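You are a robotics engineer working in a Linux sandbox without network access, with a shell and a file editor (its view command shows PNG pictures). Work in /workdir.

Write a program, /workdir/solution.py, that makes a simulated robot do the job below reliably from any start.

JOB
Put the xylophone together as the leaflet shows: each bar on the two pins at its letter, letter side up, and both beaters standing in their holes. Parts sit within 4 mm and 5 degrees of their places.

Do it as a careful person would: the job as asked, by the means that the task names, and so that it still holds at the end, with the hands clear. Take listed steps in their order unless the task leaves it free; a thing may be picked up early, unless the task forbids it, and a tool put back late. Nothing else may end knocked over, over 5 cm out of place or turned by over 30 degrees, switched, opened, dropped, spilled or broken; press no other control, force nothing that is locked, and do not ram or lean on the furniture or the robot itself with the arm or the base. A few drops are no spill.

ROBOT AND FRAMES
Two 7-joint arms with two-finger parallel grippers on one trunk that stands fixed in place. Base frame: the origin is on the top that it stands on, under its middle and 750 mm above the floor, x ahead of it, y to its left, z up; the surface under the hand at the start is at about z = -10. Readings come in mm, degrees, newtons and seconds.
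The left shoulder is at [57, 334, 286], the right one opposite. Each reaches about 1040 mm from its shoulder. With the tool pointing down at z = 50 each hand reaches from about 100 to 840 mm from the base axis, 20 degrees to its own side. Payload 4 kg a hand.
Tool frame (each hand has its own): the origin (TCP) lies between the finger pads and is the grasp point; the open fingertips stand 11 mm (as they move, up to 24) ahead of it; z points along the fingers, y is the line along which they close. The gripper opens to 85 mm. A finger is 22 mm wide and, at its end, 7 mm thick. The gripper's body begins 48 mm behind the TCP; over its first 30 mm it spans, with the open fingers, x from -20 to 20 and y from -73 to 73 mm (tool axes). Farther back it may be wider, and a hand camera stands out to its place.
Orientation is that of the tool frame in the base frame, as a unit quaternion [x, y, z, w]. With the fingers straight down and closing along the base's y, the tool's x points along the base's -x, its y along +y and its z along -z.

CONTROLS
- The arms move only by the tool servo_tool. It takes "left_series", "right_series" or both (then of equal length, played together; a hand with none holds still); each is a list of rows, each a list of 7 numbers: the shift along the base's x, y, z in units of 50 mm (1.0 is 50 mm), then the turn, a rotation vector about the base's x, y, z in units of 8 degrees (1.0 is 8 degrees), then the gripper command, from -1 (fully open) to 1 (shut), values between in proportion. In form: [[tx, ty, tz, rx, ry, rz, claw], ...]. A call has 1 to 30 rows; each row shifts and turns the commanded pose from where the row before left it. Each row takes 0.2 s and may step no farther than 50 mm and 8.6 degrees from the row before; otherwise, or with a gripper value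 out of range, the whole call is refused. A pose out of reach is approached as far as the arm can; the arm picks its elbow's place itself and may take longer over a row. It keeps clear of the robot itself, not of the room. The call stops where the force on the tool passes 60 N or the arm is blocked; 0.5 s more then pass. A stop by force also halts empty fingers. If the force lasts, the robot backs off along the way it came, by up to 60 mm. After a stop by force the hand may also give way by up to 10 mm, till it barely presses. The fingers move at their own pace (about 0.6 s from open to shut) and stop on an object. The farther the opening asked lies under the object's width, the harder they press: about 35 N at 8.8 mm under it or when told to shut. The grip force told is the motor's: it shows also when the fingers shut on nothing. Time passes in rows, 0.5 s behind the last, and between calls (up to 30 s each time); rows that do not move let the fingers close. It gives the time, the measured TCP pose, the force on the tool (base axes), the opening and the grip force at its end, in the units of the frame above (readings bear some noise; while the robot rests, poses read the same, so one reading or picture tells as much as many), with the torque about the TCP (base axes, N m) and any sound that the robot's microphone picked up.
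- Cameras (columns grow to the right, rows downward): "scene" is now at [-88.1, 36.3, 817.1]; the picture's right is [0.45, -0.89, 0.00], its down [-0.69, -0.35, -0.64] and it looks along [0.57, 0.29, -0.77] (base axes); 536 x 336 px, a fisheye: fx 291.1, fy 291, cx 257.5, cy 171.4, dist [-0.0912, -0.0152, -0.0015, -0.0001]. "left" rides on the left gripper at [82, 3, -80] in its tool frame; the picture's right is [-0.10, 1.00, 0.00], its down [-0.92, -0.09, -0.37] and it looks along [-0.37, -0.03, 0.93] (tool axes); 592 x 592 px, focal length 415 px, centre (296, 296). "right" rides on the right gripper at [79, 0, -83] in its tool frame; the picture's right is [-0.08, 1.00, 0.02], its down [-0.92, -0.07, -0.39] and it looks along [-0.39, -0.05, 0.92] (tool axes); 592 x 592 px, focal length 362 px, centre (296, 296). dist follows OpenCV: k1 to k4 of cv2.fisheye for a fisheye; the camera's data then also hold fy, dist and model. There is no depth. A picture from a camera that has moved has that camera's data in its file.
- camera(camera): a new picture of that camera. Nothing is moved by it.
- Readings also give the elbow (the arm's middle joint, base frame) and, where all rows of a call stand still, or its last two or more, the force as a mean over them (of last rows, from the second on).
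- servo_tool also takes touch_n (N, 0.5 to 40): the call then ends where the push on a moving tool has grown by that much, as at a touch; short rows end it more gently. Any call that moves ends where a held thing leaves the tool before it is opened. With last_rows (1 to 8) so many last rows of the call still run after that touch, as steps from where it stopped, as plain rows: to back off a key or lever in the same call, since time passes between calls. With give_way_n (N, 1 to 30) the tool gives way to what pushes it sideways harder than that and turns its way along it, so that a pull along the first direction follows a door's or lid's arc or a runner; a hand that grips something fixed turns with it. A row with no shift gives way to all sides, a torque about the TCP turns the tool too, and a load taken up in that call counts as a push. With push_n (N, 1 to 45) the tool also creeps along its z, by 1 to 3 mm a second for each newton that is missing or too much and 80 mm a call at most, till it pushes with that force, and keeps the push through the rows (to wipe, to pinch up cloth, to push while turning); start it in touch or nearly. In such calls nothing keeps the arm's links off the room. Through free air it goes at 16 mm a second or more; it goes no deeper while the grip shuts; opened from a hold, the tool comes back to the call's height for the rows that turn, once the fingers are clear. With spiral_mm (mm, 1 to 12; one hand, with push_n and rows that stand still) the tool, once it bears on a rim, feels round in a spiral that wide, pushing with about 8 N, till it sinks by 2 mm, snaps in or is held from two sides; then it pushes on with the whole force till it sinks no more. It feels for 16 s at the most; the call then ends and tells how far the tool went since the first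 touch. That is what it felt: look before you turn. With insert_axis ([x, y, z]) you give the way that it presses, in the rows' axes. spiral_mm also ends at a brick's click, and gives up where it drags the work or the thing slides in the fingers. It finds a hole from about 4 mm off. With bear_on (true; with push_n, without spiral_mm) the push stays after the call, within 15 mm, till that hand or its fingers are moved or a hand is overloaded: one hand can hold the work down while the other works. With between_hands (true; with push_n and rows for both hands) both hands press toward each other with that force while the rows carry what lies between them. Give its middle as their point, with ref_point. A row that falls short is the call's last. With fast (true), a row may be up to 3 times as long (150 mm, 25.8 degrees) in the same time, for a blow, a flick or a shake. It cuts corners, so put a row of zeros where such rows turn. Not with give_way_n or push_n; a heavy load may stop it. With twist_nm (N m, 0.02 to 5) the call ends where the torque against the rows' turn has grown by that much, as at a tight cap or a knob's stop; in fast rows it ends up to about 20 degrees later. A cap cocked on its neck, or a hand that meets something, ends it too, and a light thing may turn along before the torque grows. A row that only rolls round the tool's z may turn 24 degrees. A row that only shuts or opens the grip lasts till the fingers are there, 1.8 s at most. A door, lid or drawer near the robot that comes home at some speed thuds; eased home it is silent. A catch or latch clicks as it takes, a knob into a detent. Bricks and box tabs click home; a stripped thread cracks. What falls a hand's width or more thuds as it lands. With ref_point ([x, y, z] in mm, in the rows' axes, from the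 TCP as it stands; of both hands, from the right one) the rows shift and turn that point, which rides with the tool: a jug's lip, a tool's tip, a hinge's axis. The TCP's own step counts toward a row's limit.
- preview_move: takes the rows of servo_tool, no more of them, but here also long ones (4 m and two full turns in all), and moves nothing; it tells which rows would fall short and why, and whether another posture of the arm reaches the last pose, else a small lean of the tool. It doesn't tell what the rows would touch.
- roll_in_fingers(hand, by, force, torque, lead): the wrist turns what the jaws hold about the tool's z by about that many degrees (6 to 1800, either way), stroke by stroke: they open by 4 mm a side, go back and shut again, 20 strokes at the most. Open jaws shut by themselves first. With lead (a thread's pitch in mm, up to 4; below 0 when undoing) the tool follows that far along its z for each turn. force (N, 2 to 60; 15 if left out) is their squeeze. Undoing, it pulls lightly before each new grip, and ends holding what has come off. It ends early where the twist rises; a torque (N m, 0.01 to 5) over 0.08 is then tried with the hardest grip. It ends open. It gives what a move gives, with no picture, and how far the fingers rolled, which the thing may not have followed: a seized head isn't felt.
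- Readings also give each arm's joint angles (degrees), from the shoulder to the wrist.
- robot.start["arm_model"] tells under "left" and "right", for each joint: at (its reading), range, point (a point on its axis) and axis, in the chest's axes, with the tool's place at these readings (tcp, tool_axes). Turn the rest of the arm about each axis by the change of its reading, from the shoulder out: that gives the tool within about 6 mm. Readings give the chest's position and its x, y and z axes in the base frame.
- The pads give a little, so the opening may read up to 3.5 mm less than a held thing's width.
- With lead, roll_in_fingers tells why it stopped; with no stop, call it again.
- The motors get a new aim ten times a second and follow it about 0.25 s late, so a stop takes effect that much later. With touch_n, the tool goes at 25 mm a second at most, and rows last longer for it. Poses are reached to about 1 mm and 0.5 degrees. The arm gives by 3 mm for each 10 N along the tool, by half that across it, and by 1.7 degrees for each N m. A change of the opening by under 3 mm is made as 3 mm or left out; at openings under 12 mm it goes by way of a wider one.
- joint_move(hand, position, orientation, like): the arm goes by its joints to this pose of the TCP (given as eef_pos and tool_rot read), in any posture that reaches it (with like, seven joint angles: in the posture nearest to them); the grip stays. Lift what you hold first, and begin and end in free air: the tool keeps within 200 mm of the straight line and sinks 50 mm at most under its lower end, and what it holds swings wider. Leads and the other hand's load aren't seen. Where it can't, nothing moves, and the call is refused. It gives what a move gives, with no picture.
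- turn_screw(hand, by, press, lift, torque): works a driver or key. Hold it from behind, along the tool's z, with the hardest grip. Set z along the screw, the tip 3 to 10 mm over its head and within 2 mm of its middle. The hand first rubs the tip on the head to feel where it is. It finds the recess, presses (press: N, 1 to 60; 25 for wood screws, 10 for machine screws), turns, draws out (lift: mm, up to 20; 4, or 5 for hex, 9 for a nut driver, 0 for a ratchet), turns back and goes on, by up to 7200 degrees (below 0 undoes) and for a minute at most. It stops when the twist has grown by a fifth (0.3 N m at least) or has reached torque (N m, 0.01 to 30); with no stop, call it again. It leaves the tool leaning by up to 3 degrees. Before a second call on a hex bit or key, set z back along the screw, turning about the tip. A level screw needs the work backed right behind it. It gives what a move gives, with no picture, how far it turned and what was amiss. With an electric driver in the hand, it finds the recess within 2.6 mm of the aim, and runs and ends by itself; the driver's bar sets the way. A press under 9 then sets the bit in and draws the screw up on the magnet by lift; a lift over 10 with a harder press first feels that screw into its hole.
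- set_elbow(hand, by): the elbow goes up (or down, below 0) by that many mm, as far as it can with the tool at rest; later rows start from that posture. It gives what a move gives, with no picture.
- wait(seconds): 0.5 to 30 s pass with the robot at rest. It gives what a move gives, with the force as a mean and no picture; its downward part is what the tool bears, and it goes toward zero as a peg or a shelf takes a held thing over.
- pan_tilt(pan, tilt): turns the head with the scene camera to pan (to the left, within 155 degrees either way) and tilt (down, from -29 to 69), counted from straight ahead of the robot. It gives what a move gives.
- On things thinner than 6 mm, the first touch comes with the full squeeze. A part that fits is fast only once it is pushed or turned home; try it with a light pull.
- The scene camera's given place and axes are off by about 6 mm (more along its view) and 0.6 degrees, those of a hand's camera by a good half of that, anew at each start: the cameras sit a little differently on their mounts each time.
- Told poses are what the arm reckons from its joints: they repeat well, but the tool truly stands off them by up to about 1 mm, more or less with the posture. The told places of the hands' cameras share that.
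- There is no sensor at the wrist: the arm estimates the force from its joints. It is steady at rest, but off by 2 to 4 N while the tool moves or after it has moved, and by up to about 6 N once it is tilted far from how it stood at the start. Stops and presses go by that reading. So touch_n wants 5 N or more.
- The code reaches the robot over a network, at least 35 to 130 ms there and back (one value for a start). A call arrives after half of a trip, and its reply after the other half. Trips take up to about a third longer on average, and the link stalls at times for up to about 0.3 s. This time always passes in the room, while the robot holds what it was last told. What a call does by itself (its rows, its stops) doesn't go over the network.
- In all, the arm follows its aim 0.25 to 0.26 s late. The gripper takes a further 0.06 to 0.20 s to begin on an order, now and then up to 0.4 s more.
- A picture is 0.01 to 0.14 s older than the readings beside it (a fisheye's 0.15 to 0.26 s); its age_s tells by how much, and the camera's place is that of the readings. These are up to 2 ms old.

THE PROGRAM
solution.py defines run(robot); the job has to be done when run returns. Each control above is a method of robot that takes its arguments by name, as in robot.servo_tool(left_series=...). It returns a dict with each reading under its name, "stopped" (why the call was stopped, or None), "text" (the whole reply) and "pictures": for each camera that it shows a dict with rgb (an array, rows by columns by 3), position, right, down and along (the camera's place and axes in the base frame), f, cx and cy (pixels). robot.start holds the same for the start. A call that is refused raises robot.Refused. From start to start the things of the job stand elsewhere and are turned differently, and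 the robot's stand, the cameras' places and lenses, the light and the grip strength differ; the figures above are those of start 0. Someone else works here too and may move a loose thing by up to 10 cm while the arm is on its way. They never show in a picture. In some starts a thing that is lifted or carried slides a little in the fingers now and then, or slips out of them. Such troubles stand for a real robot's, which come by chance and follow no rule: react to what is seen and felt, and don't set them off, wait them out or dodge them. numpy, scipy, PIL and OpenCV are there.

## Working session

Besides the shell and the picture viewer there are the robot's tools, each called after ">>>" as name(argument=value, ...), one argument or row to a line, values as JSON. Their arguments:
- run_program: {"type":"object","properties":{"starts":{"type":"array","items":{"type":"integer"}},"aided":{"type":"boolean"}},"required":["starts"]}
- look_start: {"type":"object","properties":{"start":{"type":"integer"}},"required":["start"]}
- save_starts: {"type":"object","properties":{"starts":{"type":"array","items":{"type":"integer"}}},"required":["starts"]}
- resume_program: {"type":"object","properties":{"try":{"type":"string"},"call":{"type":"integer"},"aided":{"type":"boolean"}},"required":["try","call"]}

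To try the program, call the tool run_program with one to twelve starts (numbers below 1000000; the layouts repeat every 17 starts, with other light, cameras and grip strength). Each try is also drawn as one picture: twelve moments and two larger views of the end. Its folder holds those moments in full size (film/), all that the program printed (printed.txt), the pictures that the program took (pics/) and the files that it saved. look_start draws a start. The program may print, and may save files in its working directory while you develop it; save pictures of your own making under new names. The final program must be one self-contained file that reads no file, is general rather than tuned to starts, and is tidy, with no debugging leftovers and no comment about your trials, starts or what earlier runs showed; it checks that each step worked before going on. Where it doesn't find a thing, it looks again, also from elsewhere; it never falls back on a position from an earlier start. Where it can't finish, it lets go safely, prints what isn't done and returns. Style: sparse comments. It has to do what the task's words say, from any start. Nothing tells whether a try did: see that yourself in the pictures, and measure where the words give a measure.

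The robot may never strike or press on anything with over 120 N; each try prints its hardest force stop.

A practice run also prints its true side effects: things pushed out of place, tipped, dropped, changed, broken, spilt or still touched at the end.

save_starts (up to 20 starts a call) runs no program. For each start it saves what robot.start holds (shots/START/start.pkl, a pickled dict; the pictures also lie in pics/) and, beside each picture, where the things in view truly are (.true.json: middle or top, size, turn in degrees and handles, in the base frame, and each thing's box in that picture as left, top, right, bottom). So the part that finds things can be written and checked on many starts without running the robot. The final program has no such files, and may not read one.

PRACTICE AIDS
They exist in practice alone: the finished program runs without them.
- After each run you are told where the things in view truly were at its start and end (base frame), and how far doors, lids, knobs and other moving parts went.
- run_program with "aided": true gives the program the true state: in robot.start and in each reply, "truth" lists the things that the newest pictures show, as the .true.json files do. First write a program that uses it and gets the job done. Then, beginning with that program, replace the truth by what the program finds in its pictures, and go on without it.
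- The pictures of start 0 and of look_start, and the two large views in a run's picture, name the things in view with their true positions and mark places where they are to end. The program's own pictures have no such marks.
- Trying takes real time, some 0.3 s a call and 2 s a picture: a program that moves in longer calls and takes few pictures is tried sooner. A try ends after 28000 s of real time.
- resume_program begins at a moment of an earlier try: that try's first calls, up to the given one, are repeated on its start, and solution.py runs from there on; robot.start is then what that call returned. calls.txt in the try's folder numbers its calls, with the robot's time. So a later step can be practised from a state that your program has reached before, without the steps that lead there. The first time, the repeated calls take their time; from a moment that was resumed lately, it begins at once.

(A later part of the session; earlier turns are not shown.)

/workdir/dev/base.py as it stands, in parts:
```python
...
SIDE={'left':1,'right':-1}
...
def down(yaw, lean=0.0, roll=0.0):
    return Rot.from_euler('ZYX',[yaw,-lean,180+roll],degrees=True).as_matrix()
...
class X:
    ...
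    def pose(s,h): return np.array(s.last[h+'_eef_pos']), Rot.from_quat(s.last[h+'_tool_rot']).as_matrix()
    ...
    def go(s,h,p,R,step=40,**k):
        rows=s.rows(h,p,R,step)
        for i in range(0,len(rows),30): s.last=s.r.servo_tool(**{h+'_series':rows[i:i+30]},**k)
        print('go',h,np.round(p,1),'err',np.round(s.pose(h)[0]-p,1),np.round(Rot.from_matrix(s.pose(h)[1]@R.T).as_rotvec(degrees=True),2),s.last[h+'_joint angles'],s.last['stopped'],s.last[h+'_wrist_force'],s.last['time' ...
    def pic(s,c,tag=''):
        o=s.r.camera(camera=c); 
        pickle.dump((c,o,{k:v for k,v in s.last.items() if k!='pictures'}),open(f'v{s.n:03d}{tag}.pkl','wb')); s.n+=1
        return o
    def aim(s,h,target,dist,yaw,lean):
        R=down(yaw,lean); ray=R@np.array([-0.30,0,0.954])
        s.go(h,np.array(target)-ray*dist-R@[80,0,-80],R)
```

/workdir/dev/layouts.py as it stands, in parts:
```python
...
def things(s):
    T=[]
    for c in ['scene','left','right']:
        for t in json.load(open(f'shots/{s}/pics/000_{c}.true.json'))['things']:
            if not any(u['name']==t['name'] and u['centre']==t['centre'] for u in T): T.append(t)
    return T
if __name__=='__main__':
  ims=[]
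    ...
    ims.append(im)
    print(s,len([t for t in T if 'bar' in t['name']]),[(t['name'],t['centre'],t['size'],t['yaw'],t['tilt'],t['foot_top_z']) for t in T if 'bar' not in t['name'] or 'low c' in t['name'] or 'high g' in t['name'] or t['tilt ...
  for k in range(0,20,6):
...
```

View /workdir/dev/m.png

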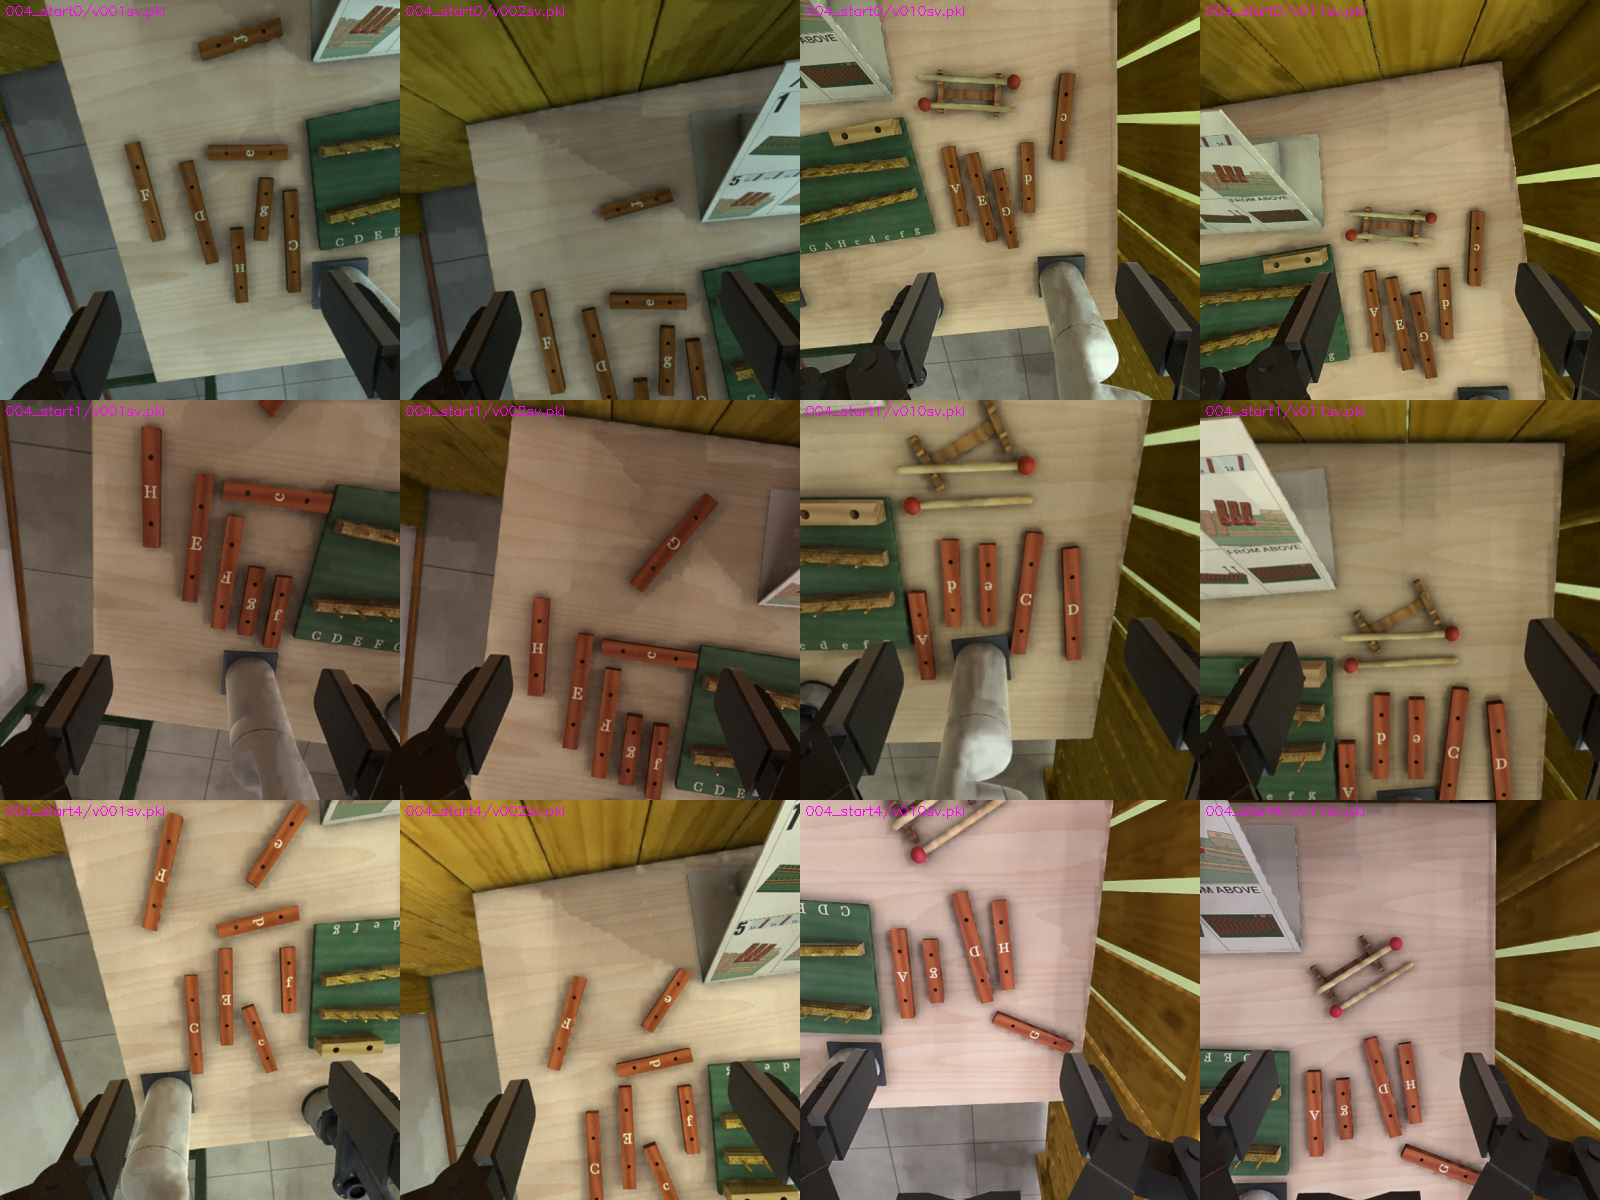

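View /workdir/dev/m2.png

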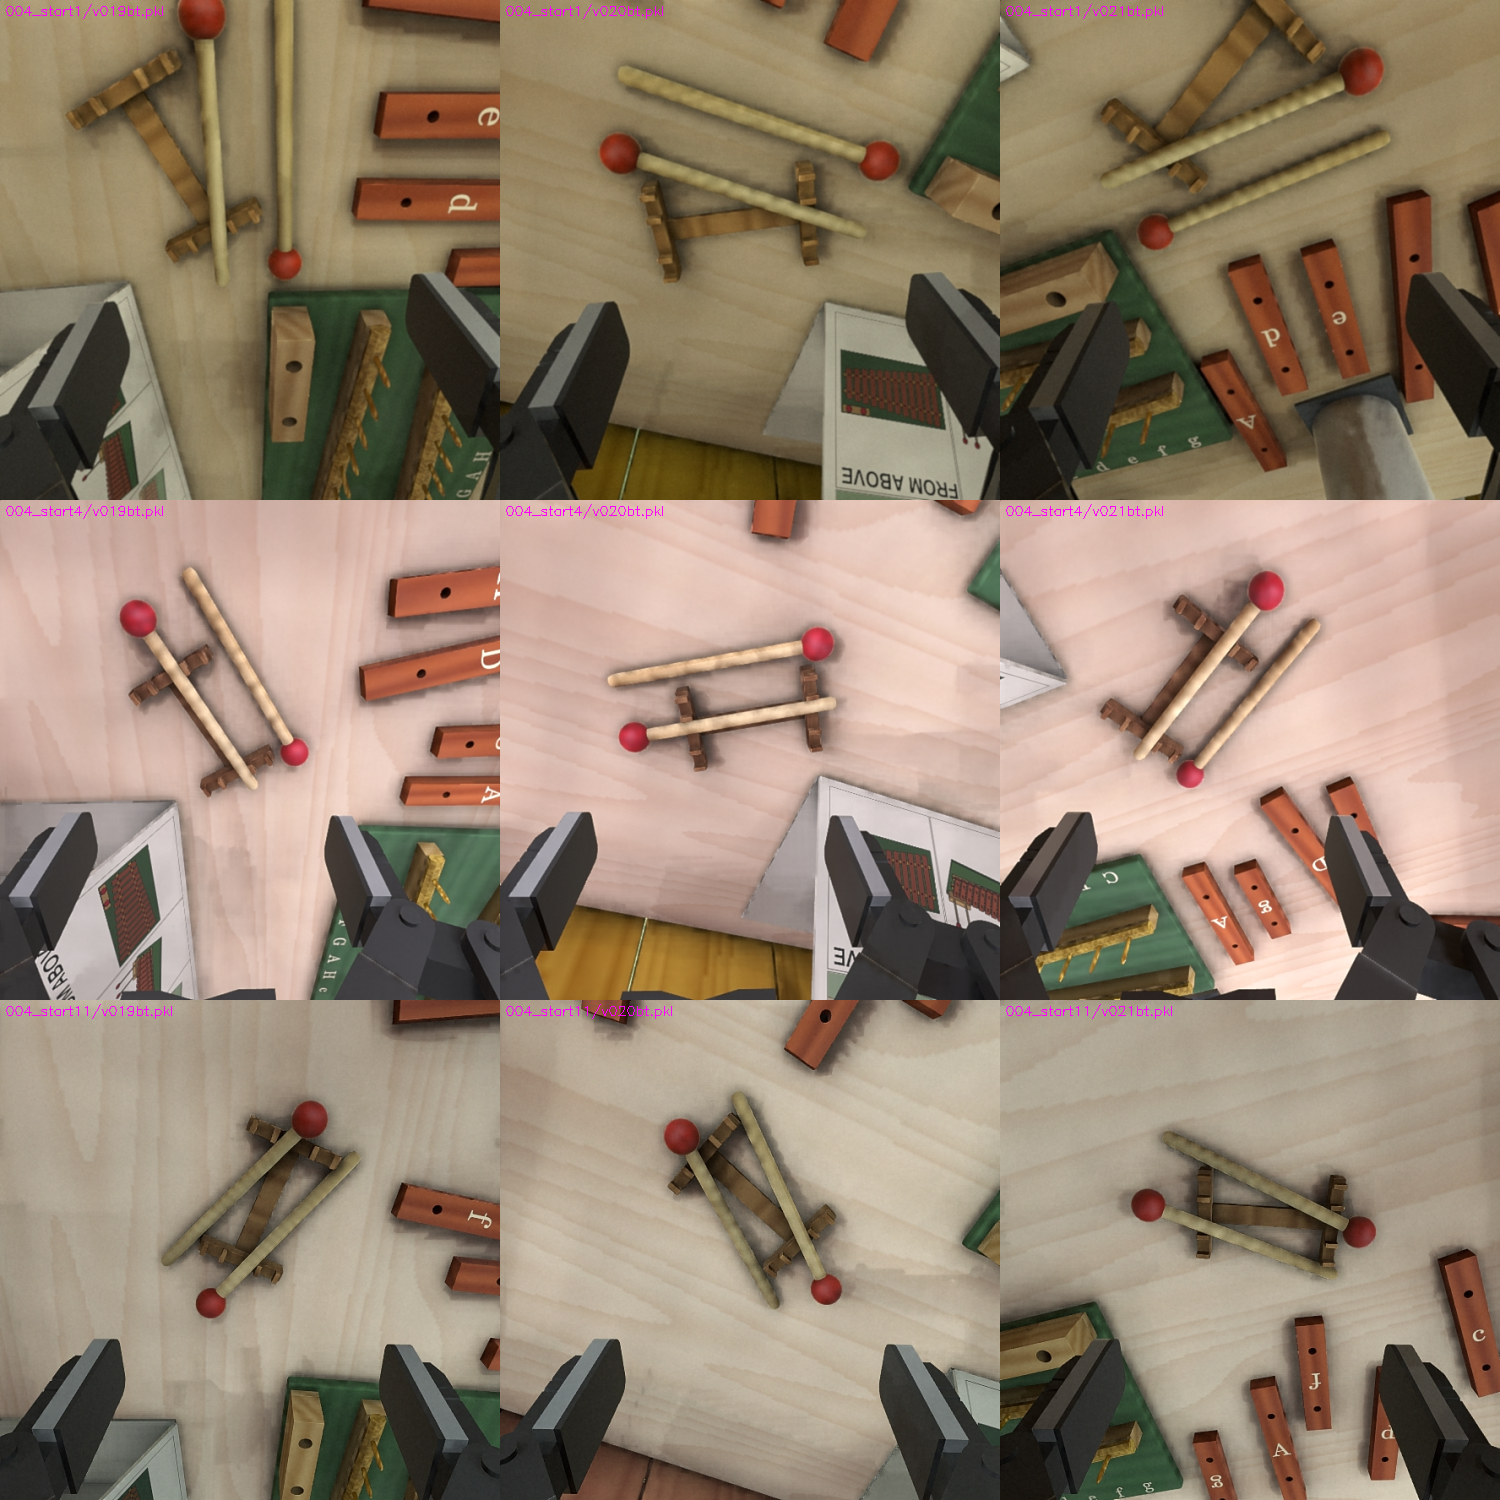

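View /workdir/dev/m3.png

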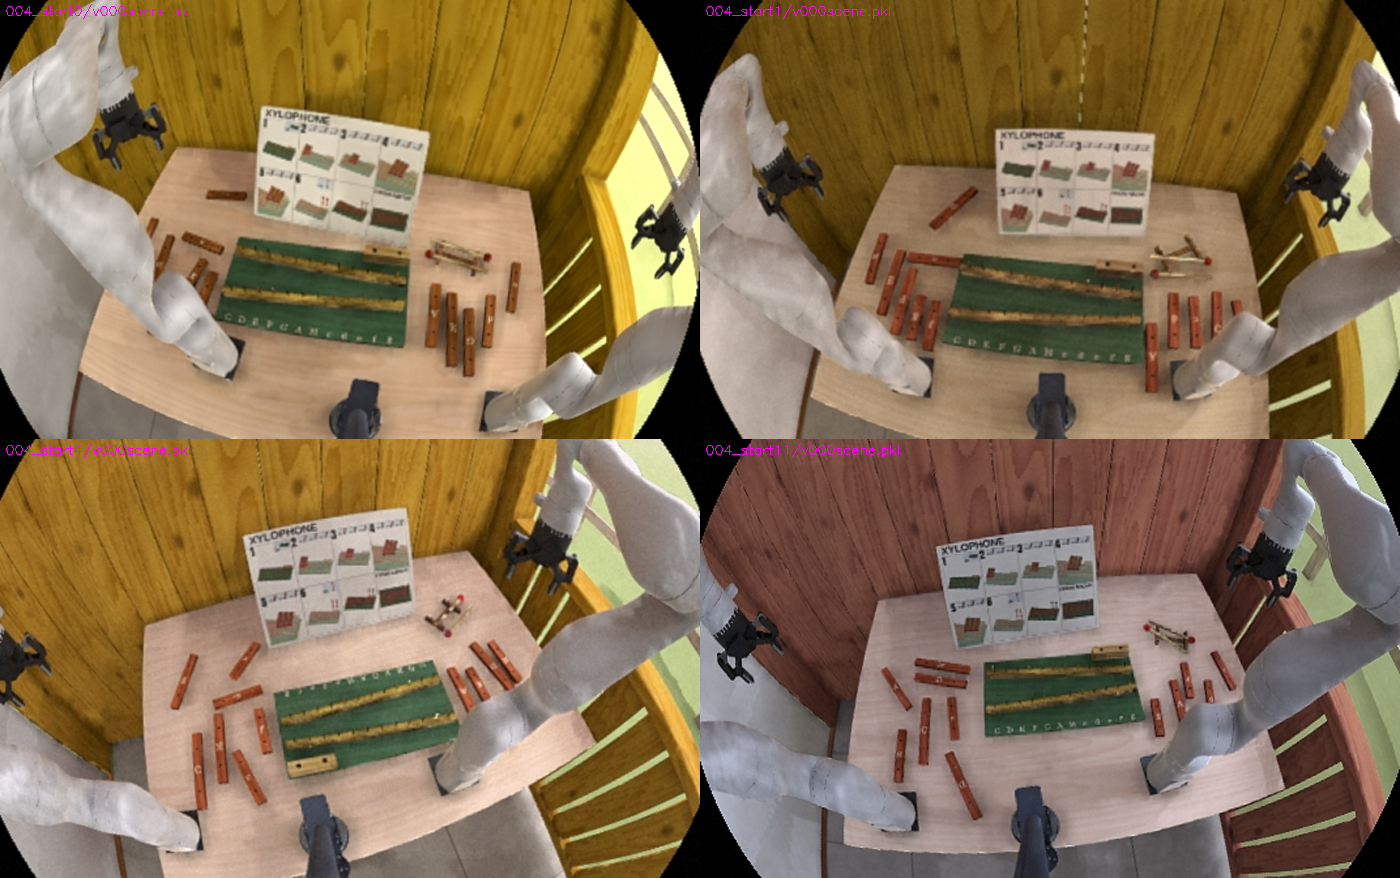

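```bash
cd /workdir; cat > dev/v0.py <<'E'
import numpy as np,cv2,pickle,glob
from scipy.spatial.transform import Rotation as Rot
class V:
    def __init__(s,f):
        s.file=f; s.hand,o,s.last=pickle.load(open(f,'rb')); p=o['pictures'][s.hand]; s.truth=o.get('truth')
        s.rgb=p['rgb']; s.f=p['f']; s.c=np.array([p['cx'],p['cy']])-.5; s.p0=np.array(p['position']); s.R0=Rot.from_matrix(np.c_[p['right'],p['down'],p['along']]).as_matrix(); s.set(np.zeros(6))
    def set(s,k): s.p=s.p0+s.R0@k[:3]; s.R=s.R0@Rot.from_rotvec(k[3:],degrees=True).as_matrix()
    def proj(s,P): q=(np.asarray(P)-s.p)@s.R; return q[...,:2]/q[...,2:]*s.f+s.c
    def plane(s,uv,z): uv=np.asarray(uv,float); d=np.concatenate([(uv-s.c)/s.f,np.ones(uv.shape[:-1]+(1,))],-1)@s.R.T; return s.p+d*((z-s.p[2])/d[...,2:])
E
python3 - <<'E'
import sys; sys.path.insert(0,'dev')
from v0 import *
v=V('runs/004_start0/v005fr.pkl'); w=V('runs/004_start1/v005fr.pkl'); u=V('runs/004_start4/v013fr.pkl')
a=np.hstack([cv2.resize(x.rgb[20:470,200:560,::-1],None,fx=1.6,fy=1.6,interpolation=cv2.INTER_CUBIC) for x in (v,w,u)])
v=V('runs/004_start0/v003fr.pkl')
U,W=np.meshgrid(np.arange(-240,240,1/3.6),np.arange(130,-130,-1/3.6)); R=Rot.from_euler('z',-84,degrees=True).as_matrix()
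P=np.dstack([U,W,U*0+8])@R.T+[284,165,-10]; q=v.proj(P).astype('f4'); b=cv2.remap(v.rgb[:,:,::-1],q[...,0],q[...,1],cv2.INTER_CUBIC)
cv2.imwrite('dev/m.png',np.clip(np.vstack([a,b[:,:a.shape[1]]])*1.3,0,255))
E
```

```text
[ WARN:0@0.460] global loadsave.cpp:1063 imwrite_ Unsupported depth image for selected encoder is fallbacked to CV_8U.
```

View /workdir/dev/m.png

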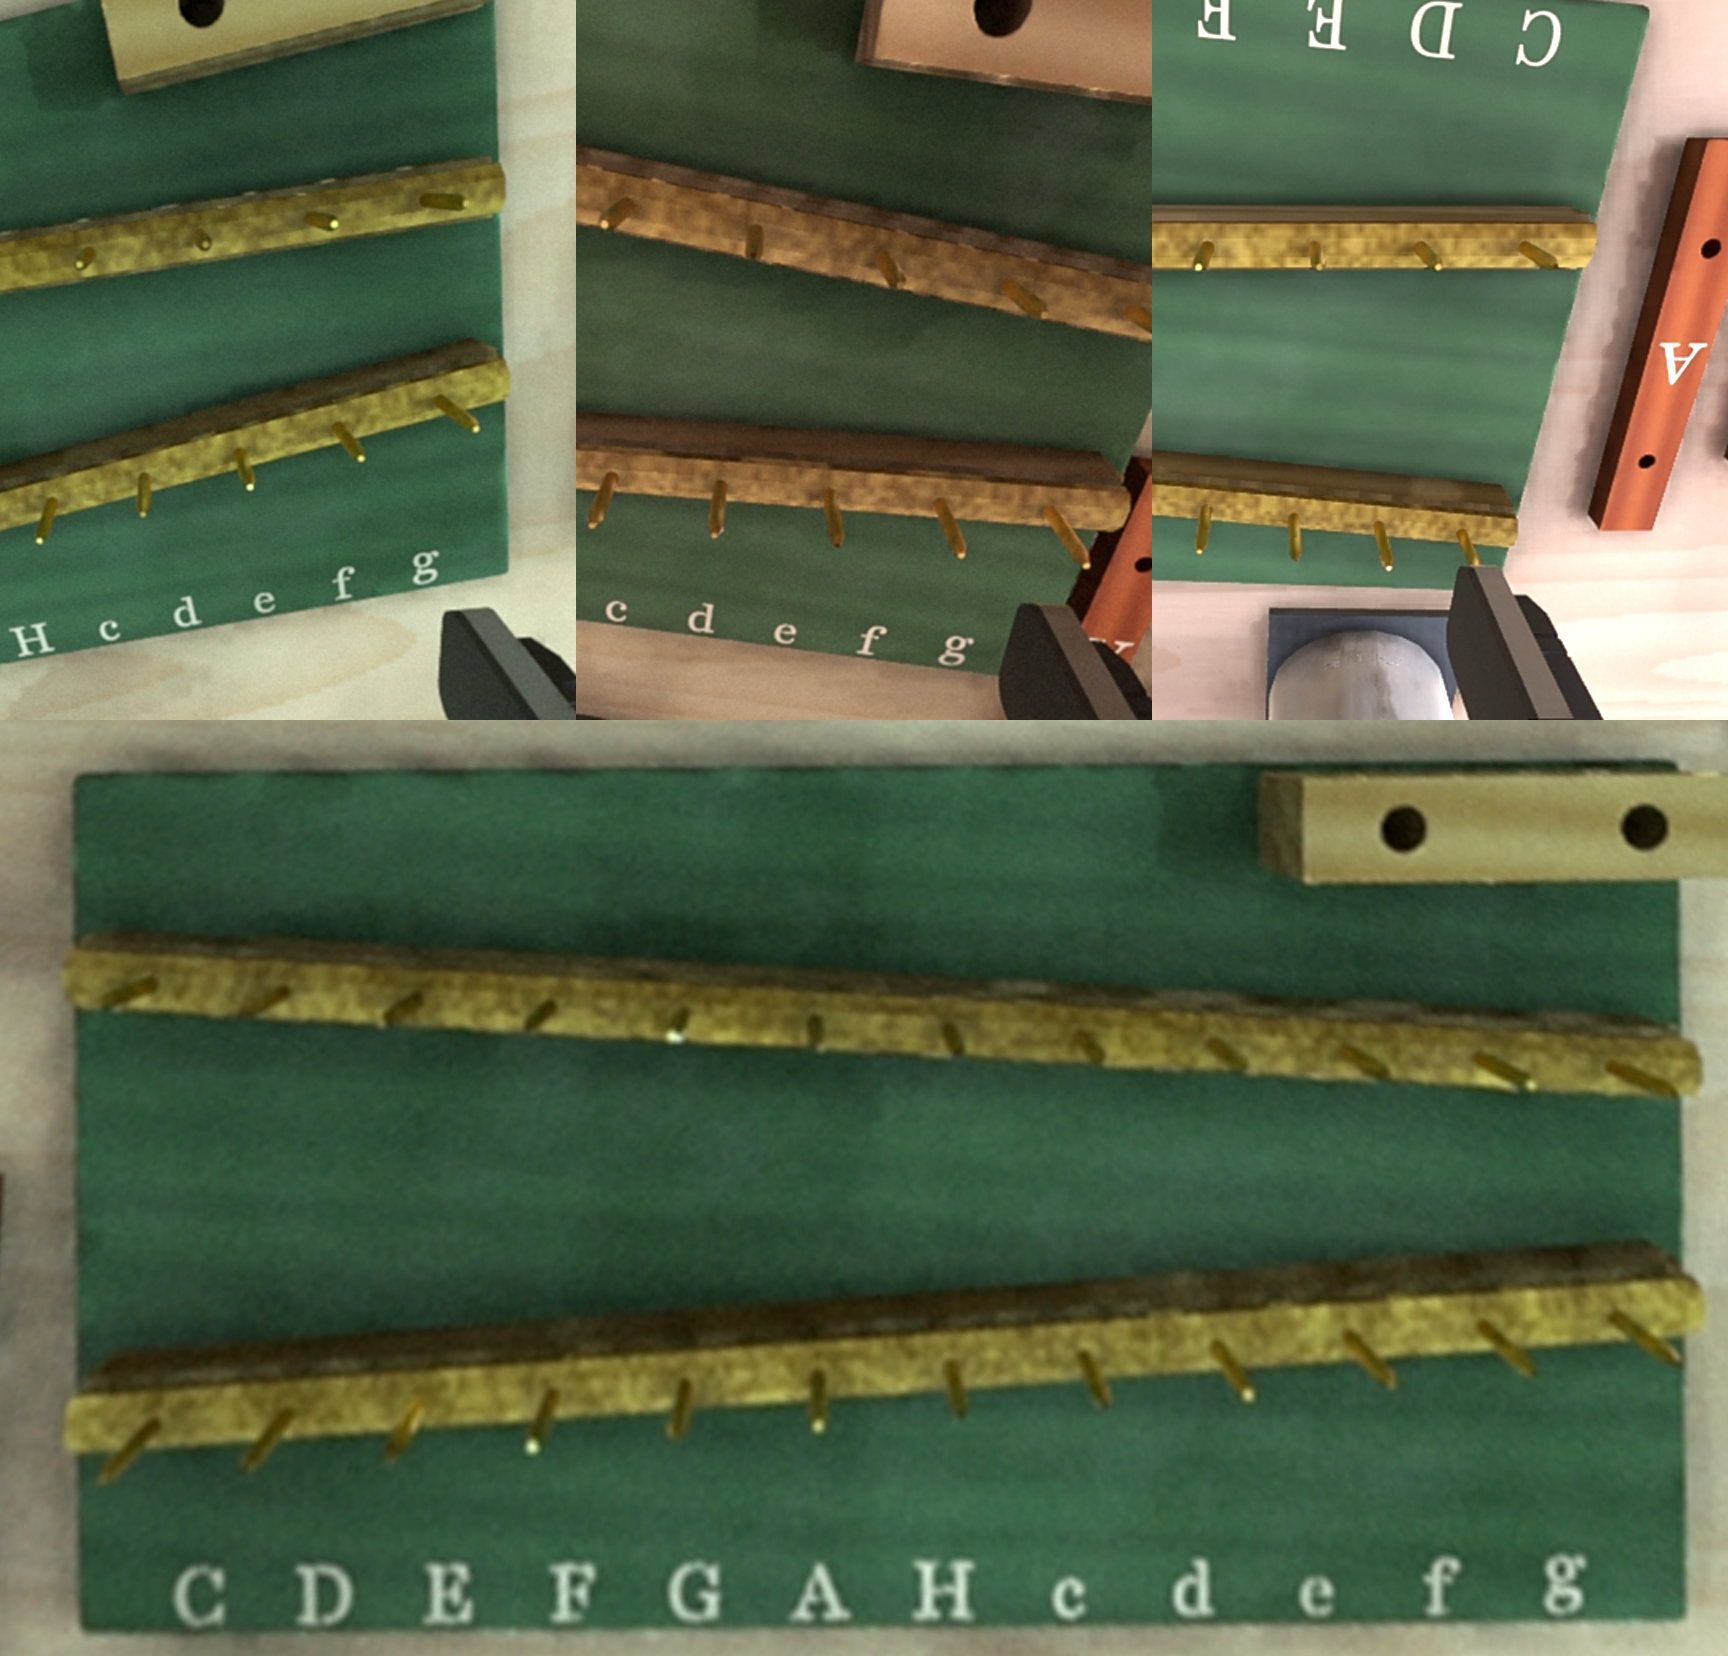

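```bash
cd /workdir; cat > dev/fitmodel.py <<'E'
import sys; sys.path.insert(0,'dev')
from v0 import *
from scipy.optimize import least_squares
def sample(img,q):
    q=np.asarray(q,'f4'); sh=q.shape[:-1]; q=q.reshape(sh[0],-1,2)
    return cv2.remap(img,q[...,0],q[...,1],cv2.INTER_CUBIC,borderMode=cv2.BORDER_REPLICATE).reshape(sh+img.shape[2:])
def edges(img,q,n,reach):
    t=np.arange(-reach-1,reach+1.01,.5); pr=sample(img,q[:,None]+n[:,None]*t[:,None]); g=pr[:,2:]-pr[:,:-2]
    pk=np.where((g[:,1:-1]>=g[:,2:])&(g[:,1:-1]>g[:,:-2]),g[:,1:-1],0); i=pk.argmax(1); r=np.arange(len(q))
    a,b,c=g[r,i],g[r,i+1],g[r,i+2]
    return t[i+2]+.25*(a-c)/np.minimum(a-2*b+c,-1e-6),pk[r,i]
M0=dict(bu=222,bv=119,hb=12,pitch=34,u0=0,v0=7.5,a=56.3,b=2.208,wr=7,zr=12,wf=7,z2=38,rp=2,k0=109,k1=219,kv0=90,kv1=118,zk=47,h1=134,h2=194,hv=104)
for k in range(12): M0[f'lu{k}']=(k-5.5)*34; M0[f'lv{k}']=-108
def model(m,c):
    P=[];T=[];N=[];G=[]
    def line(a,b,n,cnt,g):
        a,b=np.array(a,float),np.array(b,float); t=(np.arange(cnt)+.5)/cnt
        P.append(a+(b-a)*t[:,None]);T.append(np.tile((b-a)/np.linalg.norm(b-a),(cnt,1)));N.append(np.tile(n,(cnt,1)));G.extend([g]*cnt)
    for g in (1,-1):
        z=0 if c[1]*g>119 else m['hb']; line([-215,g*m['bv'],z],[215,g*m['bv'],z],[0,-g,0],50,0 if z else 5)
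        z=0 if c[0]*g>222 else m['hb']; line([g*m['bu'],-112,z],[g*m['bu'],112,z],[-g,0,0],30,0 if z else 5)
        vv=lambda k:m['v0']+g*(m['a']-m['b']*k); uu=lambda k:m['u0']+(k-5.5)*m['pitch']
        for e in (1,-1):
            off=(c[1]-(7.5+g*(56.3-2.208*(c[0]/34+5.5))))*e
            if -25<off<15: continue
            w,z=(m['wr'],m['zr']) if off>0 else (m['wf'],m['z2'])
            line([uu(-.3),vv(-.3)+e*w,z],[uu(11.3),vv(11.3)+e*w,z],[0,e,0],60,1 if off>0 else 2)
        for k in range(12):
            d=np.array([(k-5.5)*34-c[0],7.5+g*(56.3-2.208*k)-c[1],0]); n=np.array([-d[1],d[0],0])/np.linalg.norm(d)
            zlo=38+9*(c[2]-38)/max(abs(d[1]),1)
            if zlo<58:
              for e in(1,-1): line(np.array([uu(k),vv(k),zlo])+e*n*m['rp'],np.array([uu(k),vv(k),62])+e*n*m['rp'],e*n,4,3)
    z=m['hb'] if c[0]<109 else m['zk']; line([m['k0'],94,z],[m['k0'],114,z],[-1,0,0],8,4)
    z=m['hb'] if c[1]<90 else m['zk']; line([113,m['kv0'],z],[200,m['kv0'],z],[0,-1,0],20,4)
    return np.vstack(P),np.vstack(T),np.vstack(N),np.array(G)
def feats(m): return np.array([[m[f'lu{k}'],m[f'lv{k}'],m['hb']] for k in range(12)]+[[m['h1'],m['hv'],m['zk']],[m['h2'],m['hv'],m['zk']]])
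def W(F,P): return F[4]*P@Rot.from_euler('z',F[3],degrees=True).as_matrix().T+F[:3]
def L(F,P): return (P-F[:3])@Rot.from_euler('z',F[3],degrees=True).as_matrix()/F[4]
def match(v,F,m,reach):
    v.cl=L(F,v.p); P,T,N,G=model(m,v.cl); q=v.proj(W(F,P)); t=v.proj(W(F,P+T))-q; n=t[:,::-1]*[1,-1]; n/=np.linalg.norm(n,axis=1)[:,None]
    n*=np.sign(((v.proj(W(F,P+N))-q)*n).sum(1))[:,None]
    d,s=edges(v.gr,q,n,reach); e=q+n*d[:,None]
    ok=(e>6).all(1)&(e<586).all(1)&(s>3)&(sample(v.a,e+3*n)>v.thr)&(sample(v.a,e-2.5*n)<v.thr)
    v.ok,v.e,v.n,v.G=ok,e[ok],n[ok],G[ok]; v.fi=[];v.fq=[]
    for i,p in enumerate(feats(m)):
        g=np.arange(-14,14.1,.35); U,Wv=np.meshgrid(g,g); Q=v.proj(W(F,p+np.dstack([U,Wv,U*0])))
        if Q.min()<0 or Q.max()>591: continue
        im=sample(v.lum,Q); bg=np.median(im[20:-20]); 
        if i>=12: im=-im;bg=-bg
        hi=np.percentile(im[20:-20,15:-15],97); mk=(im>(bg+hi)/2 if i>=12 else im>bg+.3*(hi-bg)).astype('u1')
        if hi-bg<35: continue
        nn,lab,st,cen=cv2.connectedComponentsWithStats(mk); keep=[j for j in range(1,nn) if st[j,4]>15 and st[j,0]>0 and st[j,1]>0 and st[j,0]+st[j,2]<len(g) and st[j,1]+st[j,3]<len(g)]
        mk=np.isin(lab,keep)
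        if mk.sum()*.35**2<(25 if i<12 else 70): continue
        w=mk*1.0 if i>=12 else mk*(im-bg-.3*(hi-bg))
        v.fi.append(i); v.fq.append(v.proj(W(F,p+[(U*w).sum()/w.sum(),(Wv*w).sum()/w.sum(),0])))
        if i>=12: v.hd=2*np.sqrt(mk.sum()*.35**2/np.pi)
    v.fq=np.array(v.fq).reshape(-1,2)
def resid(v,F,m):
    P=model(m,v.cl)[0][v.ok] if m is not None else v.P
    if m is not None: v.P=P; v.Fp=feats(m)[v.fi]
    return np.r_[((v.proj(W(F,P))-v.e)*v.n).sum(1)*np.where(v.G==5,.05,1),3*(v.proj(W(F,v.Fp))-v.fq).ravel()]
if __name__=='__main__':
  out=[]
  for run in sys.argv[1:]:
    vs=[V(f) for f in sorted(glob.glob(run+'/v*fr.pkl'))]
    t=[t for t in vs[0].truth if 'frame' in t['name']][0]; F0=np.array([*t['centre'][:2],t['foot_top_z'][0],t['yaw'],t['size'][0]/444])
    for v in vs:
        f=cv2.GaussianBlur(v.rgb.astype('f4'),(0,0),1.); v.gr=f[...,1]-f[...,0]; v.a=np.log((f[...,1]+5)/(f[...,0]+5)); v.lum=v.rgb.astype('f4').mean(2); v.thr=np.percentile(v.a,90)-.22
    keys=[k for k in M0 if k not in('k1','kv1','pitch','u0','v0')]
    x=np.r_[F0,np.zeros(12+6*len(vs)),[M0[k] for k in keys]]; x0=x.copy(); nm=17+6*len(vs)
    for it,reach in enumerate([12,8,5,4,3,3,2,2,2]):
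        sig=np.r_[50,50,50,10,1,np.tile([3,3,3,.4,.4,.4],2),np.tile([.3,.3,.3,.04,.04,.04],len(vs)),np.full(len(keys),.01 if it<1 else 10)]/3
        H=np.diag(1/sig**2); g=(x-x0)/sig**2; R=[]
        for i,v in enumerate(vs):
            c=5+6*(v.hand=='right'); idx=np.r_[0:5,c:c+6,17+6*i:23+6*i,nm:len(x)]
            def f(x,full):
                v.set(x[c:c+6]+x[17+6*i:23+6*i]); return resid(v,x[:5],{**M0,**dict(zip(keys,x[nm:]))} if full else None)
            v.set(x[c:c+6]+x[17+6*i:23+6*i]); match(v,x[:5],{**M0,**dict(zip(keys,x[nm:]))},reach)
            r=f(x,1); J=np.array([(f(x+np.eye(len(x))[j]*1e-4,j>=nm)-r)/1e-4 for j in idx]).T; w=1/(1+(r/(reach/3))**2)
            H[np.ix_(idx,idx)]+=J.T@(J*w[:,None]); g[idx]+=J.T@(r*w); R.append(r); v.r=r
        x-=np.linalg.solve(H,g)
    np.set_printoptions(precision=2,suppress=True,linewidth=200)
    print(run,'true',F0,round(F0[4],4),'fit',x[:4],round(x[4],4),'cams',x[5:17],'view sd',x[17:nm].reshape(-1,6).std(0))
    print(' med resid by group',[round(float(np.median(np.abs(np.concatenate([v.r[:len(v.G)][v.G==k] for v in vs])))),2) for k in range(5)],'feat',np.median(np.abs(np.concatenate([v.r[len(v.G):] for v in vs])))/3,[len(v.fi) for v in vs],'hole d',np.median([v.hd for v in vs if hasattr(v,'hd')]))
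    out.append(x[nm:]); pickle.dump((x[:5],x[5:17].reshape(2,6),x[17:nm].reshape(-1,6)),open(run+'/cal.pk','wb'))
  for k,r in zip(keys,np.array(out).T): print(k,r,round(r.mean(),2),end=' | ' if k[:2]=='lu' else '\n')
E
time python3 dev/fitmodel.py runs/004_start{0,1,4,11}
```

```text
runs/004_start0 true [284. 165. -10. -84.   1.] 1.0 fit [285.26 165.14  -6.75 -83.93] 0.9985 cams [-3.03  0.28 -2.3   0.01 -0.19  0.36 -4.22 -3.53  1.14  0.02  0.2  -0.32] view sd [0.18 0.25 0.09 0.02 0.02 0.01]
 med resid by group [0.38, 0.2, 0.23, 0.24, 0.26] feat 0.15289759388295465 [14, 8, 10, 12, 8, 8, 11, 14, 12, 8, 13, 9, 8, 13] hole d 11.439422070586353
runs/004_start1 true [260.    15.    -4.   -95.     1.07] 1.0743 fit [261.51  14.56   0.15 -95.25] 1.0755 cams [-2.42 -1.   -3.58 -0.01 -0.04  0.15 -0.4   3.41  5.26  0.63  0.09  0.  ] view sd [0.13 0.17 0.06 0.01 0.01 0.  ]
 med resid by group [0.53, 0.21, 0.21, 0.27, 0.25] feat 0.1538874186214514 [12, 8, 8, 9, 2, 1, 11, 14, 7, 7, 9, 0, 1, 9] hole d 11.288411451543588
runs/004_start4 true [ 259.   -174.     -5.     89.      0.98] 0.982 fit [ 258.24 -174.52   -3.01   88.84] 0.9816 cams [-3.16 -1.45  3.32 -0.05  0.02 -0.02  3.3   1.13 -3.51  0.04 -0.1  -0.47] view sd [0.17 0.16 0.09 0.01 0.02 0.  ]
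 med resid by group [0.7, 0.14, 0.19, 0.24, 0.17] feat 0.12600206193140195 [14, 8, 7, 12, 8, 11, 9, 13, 2, 3, 12, 8, 11, 10] hole d 11.233041528549444
runs/004_start11 true [ 337.   -127.    -10.    -94.      0.93] 0.9302 fit [ 337.87 -125.9    -9.14  -94.24] 0.9319 cams [-2.95 -1.66  2.41  0.16 -0.02 -0.21 -1.57 -4.24 -5.85 -0.1   0.46  0.07] view sd [0.28 0.28 0.08 0.02 0.02 0.01]
 med resid by group [0.4, 0.19, 0.23, 0.3, 0.26] feat 0.19801926584197815 [14, 8, 11, 14, 9, 10, 12, 14, 10, 9, 12, 7, 8, 11] hole d 11.675581929794715
bu [220.31 219.96 220.3  220.63] 220.3
bv [119.03 117.81 116.51 119.4 ] 118.19
hb [12.37 12.73 12.62 12.41] 12.53
a [56.2  56.21 56.26 56.31] 56.25
b [2.2  2.2  2.21 2.21] 2.21
wr [9.22 9.22 9.18 9.1 ] 9.18
zr [12.65 12.38 12.66 12.65] 12.59
wf [8.04 7.94 8.13 8.05] 8.04
z2 [35.07 34.91 34.81 34.98] 34.94
rp [2.28 2.27 2.27 2.26] 2.27
k0 [104.78 104.66 104.56 104.81] 104.7
kv0 [88.32 88.28 88.43 88.37] 88.35
zk [49.01 49.15 48.99 48.99] 49.04
h1 [130.1  130.08 129.8  130.26] 130.06
h2 [190.02 189.97 189.7  190.25] 189.98
hv [101.46 101.41 101.58 101.48] 101.48
lu0 [-187.71 -187.5  -187.65 -187.93] -187.7 | lv0 [-108.23 -108.03 -108.53 -108.57] -108.34
lu1 [-153.2  -153.42 -153.14 -153.45] -153.3 | lv1 [-108.46 -108.12 -108.47 -108.53] -108.39
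lu2 [-119.41 -119.36 -119.34 -119.59] -119.43 | lv2 [-108.62 -108.32 -108.65 -108.6 ] -108.55
lu3 [-85.72 -85.58 -85.59 -85.76] -85.66 | lv3 [-107.73 -107.25 -107.74 -107.77] -107.62
lu4 [-51.54 -51.46 -51.46 -51.61] -51.52 | lv4 [-108.76 -108.35 -108.77 -108.8 ] -108.67
lu5 [-16.86 -16.83 -16.88 -16.92] -16.87 | lv5 [-110.21 -109.73 -110.16 -110.24] -110.09
lu6 [16.86 16.88 16.67 16.89] 16.83 | lv6 [-108.5  -108.09 -108.47 -108.5 ] -108.39
lu7 [50.52 50.42 50.41 50.43] 50.44 | lv7 [-111.09 -110.62 -111.06 -111.07] -110.96
lu8 [85.41 85.26 85.32 85.37] 85.34 | lv8 [-109.56 -109.17 -109.56 -109.61] -109.47
lu9 [118.49 118.34 118.43 118.59] 118.46 | lv9 [-111.01 -110.63 -110.86 -110.96] -110.86
lu10 [152.69 152.49 152.47 152.73] 152.59 | lv10 [-108.17 -107.71 -108.24 -108.1 ] -108.05
lu11 [186.71 186.31 186.54 186.69] 186.56 | lv11 [-108.37 -107.51 -108.15 -108.27] -108.07
real	0m18.401s
user	0m35.955s
sys	0m0.120s
```

```bash
cd /workdir; cat dev/base.py > solution.py; cat >> solution.py <<'E'
LOG=open('log.txt','w')
def print(*a): LOG.write(' '.join(map(str,a))+'\n'); LOG.flush()
def run(robot):
    x=X(robot); F=np.array([284,165,0.])
    for h in SIDE:
        p,R=x.pose(h); x.go(h,[p[0]-20,p[1],380],R)
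    def park(h): x.go(h,[280,SIDE[h]*500,380],down(SIDE[h]*38))
    x.go('left',[330,150,380],down(-30)); x.go('right',[330,-150,380],down(30))
    for pan,tilt in((-70,30),(-130,25),(80,30)):
        x.last=robot.pan_tilt(pan=pan,tilt=tilt); x.pic('scene','scene')
    x.claw['right']=1-2*27/85
    x.go('right',[350,-120,200],down(0)); x.go('left',[380,150,280],down(-90,90)); x.pic('left','hand')
    x.go('right',[350,-120,200],down(90)); x.pic('left','hand')
    x.claw['right']=-1
    x.go('left',[380,300,300],down(0,0)); park('left')
    x.go('right',[400,60,120],down(10,50)); x.pic('right','leaf')
    x.go('right',[300,60,250],down(10,20)); park('right')
    for h in SIDE:
        g=SIDE[h]
        x.aim(h,F+[0,g*30,0],420,0,0); x.pic(h,'fr')
        x.aim(h,F+[0,g*60,0],250,0,-15); x.pic(h,'fr')
        x.aim(h,F+[0,-g*100,0],250,-g*30,30); x.pic(h,'fr')
        x.aim(h,F+[0,-g*120,0],260,-g*90,40); x.pic(h,'fr')
        x.aim(h,F+[0,-g*90,0],260,-g*170,-20); x.pic(h,'fr')
        x.aim(h,F+[0,g*30,0],260,-g*170,25); x.pic(h,'fr')
        park(h)
    h='left'
    for gap in (10,30):
        x.claw[h]=1-2*gap/85
        x.go(h,[420,600,200],down(0)); x.go(h,[420,600,25],down(0)); print('gap',x.last['left_finger_gap'])
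        for d in ([0,0,0],[0,0,0],[.5,0,0],[.5,0,0],[0,-.3,0],[0,-.3,0],[-1,1,0],[0,0,0]):
            x.last=robot.servo_tool(left_series=[[*(np.array(d)/50),0,0,0,x.claw[h]]]); print('small',d,x.last['left_eef_pos'],x.last['left_tool_rot'],x.last['left_wrist_force'],x.last['time'])
        x.last=robot.wait(seconds=1); print('wait',x.last['left_eef_pos'])
        x.go(h,[420,600,0],down(0),step=2,touch_n=6)
        for i in range(7):
            x.last=robot.servo_tool(left_series=[[0,0,.6/50,0,0,0,x.claw[h]]]); print('up',x.last['left_eef_pos'],x.last['left_wrist_force'])
        x.go(h,[420,600,60],down(0))
E
python3 - <<'E'
import sys; sys.path.insert(0,'dev')
from layouts import *
from scipy.spatial.transform import Rotation as Rot
ims=[]
for s in range(20):
    t=[t for t in things(s) if t['name']=='leaflet']
    if not t: continue
    t=t[0]; p=pickle.load(open(f'shots/{s}/start.pkl','rb'))['pictures']['scene']; w,d,h=t['size']
    U,W=np.meshgrid(np.linspace(-.55,.55,300),np.linspace(1.08,-.08,220))
    P=np.dstack([U*w,-d/2+W*h*np.tan(np.radians(30)),W*h])@Rot.from_euler('z',t['yaw'],degrees=True).as_matrix().T+[*t['centre'][:2],t['foot_top_z'][0]]
    q=(P-p['position'])@np.c_[p['right'],p['down'],p['along']]; r=np.hypot(q[...,0],q[...,1]); th=np.arctan2(r,q[...,2]); k=p['dist']; td=th*(1+k[0]*th**2+k[1]*th**4+k[2]*th**6+k[3]*th**8)
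    ims.append(cv2.remap(p['rgb'][:,:,::-1],(q[...,0]/r*td*p['f']+p['cx']).astype('f4'),(q[...,1]/r*td*p['fy']+p['cy']).astype('f4'),cv2.INTER_CUBIC))
while len(ims)%5: ims.append(ims[0]*0)
cv2.imwrite('dev/m.png',np.vstack([np.hstack(ims[i:i+5]) for i in range(0,len(ims),5)]))
E
```

```text
(no output)
```

>>> run_program(
  starts=[0],
  aided=true,
)

```text
start 0: the program ran to its end; ended at 143 s after 90 calls; force stops 0; side effects: none; picture: runs/005_start0/film.png
truly, at the start (base frame, mm): xylophone frame middle [284.0, 165.0, 25.0], turned -84.0 degrees; low c note bar middle [161.0, 423.0, -3.0], turned 91.0 degrees; low d note bar middle [235.0, 586.0, -3.0], turned 98.0 degrees; low e note bar middle [257.0, -174.0, -3.0], turned -83.0 degrees; low f note bar middle [283.0, 676.0, -3.0], turned -84.0 degrees; low g note bar middle [231.0, -220.0, -3.0], turned 97.0 degrees; low a note bar middle [285.0, -123.0, -3.0], turned 94.0 degrees; high c note bar middle [401.0, -334.0, -3.0], turned 84.0 degrees; high d note bar middle [294.0, -267.0, -3.0], turned 90.0 degrees; high e note bar middle [336.0, 495.0, -3.0], turned -6.0 degrees; high f note bar middle [505.0, 496.0, -3.0], turned -170.0 degrees; high g note bar middle [232.0, 473.0, -3.0], turned -98.0 degrees; beater middle [433.0, -164.0, 9.0], turned -7.0 degrees; beater middle [477.0, -174.0, 9.0], turned -7.0 degrees; beater rest middle [455.0, -169.0, 1.0], turned -97.0 degrees; leaflet middle [557.0, 178.0, 123.0], turned -90.0 degrees
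truly, at the end (base frame, mm): xylophone frame middle [284.0, 165.0, 25.0], turned -84.0 degrees; low c note bar middle [161.0, 423.0, -3.0], turned 91.0 degrees; low d note bar middle [235.0, 586.0, -3.0], turned 98.0 degrees; low e note bar middle [257.0, -174.0, -3.0], turned -83.0 degrees; low f note bar middle [283.0, 676.0, -3.0], turned -84.0 degrees; low g note bar middle [231.0, -220.0, -3.0], turned 97.0 degrees; low a note bar middle [285.0, -123.0, -3.0], turned 94.0 degrees; low h note bar middle [124.0, 523.0, -3.0], turned 90.0 degrees; high c note bar middle [401.0, -334.0, -3.0], turned 84.0 degrees; high d note bar middle [294.0, -267.0, -3.0], turned 90.0 degrees; high e note bar middle [336.0, 495.0, -3.0], turned -6.0 degrees; high f note bar middle [505.0, 496.0, -3.0], turned -170.0 degrees; high g note bar middle [232.0, 473.0, -3.0], turned -98.0 degrees; beater middle [433.0, -164.0, 9.0], turned -7.0 degrees; beater middle [477.0, -174.0, 9.0], turned -7.0 degrees; leaflet middle [557.0, 178.0, 123.0], turned -90.0 degrees
solution.py:32: UserWarning: Gimbal lock detected. Setting third angle to zero since it is not possible to uniquely determine all angles.
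  rows=s.rows(h,p,R,step)
```

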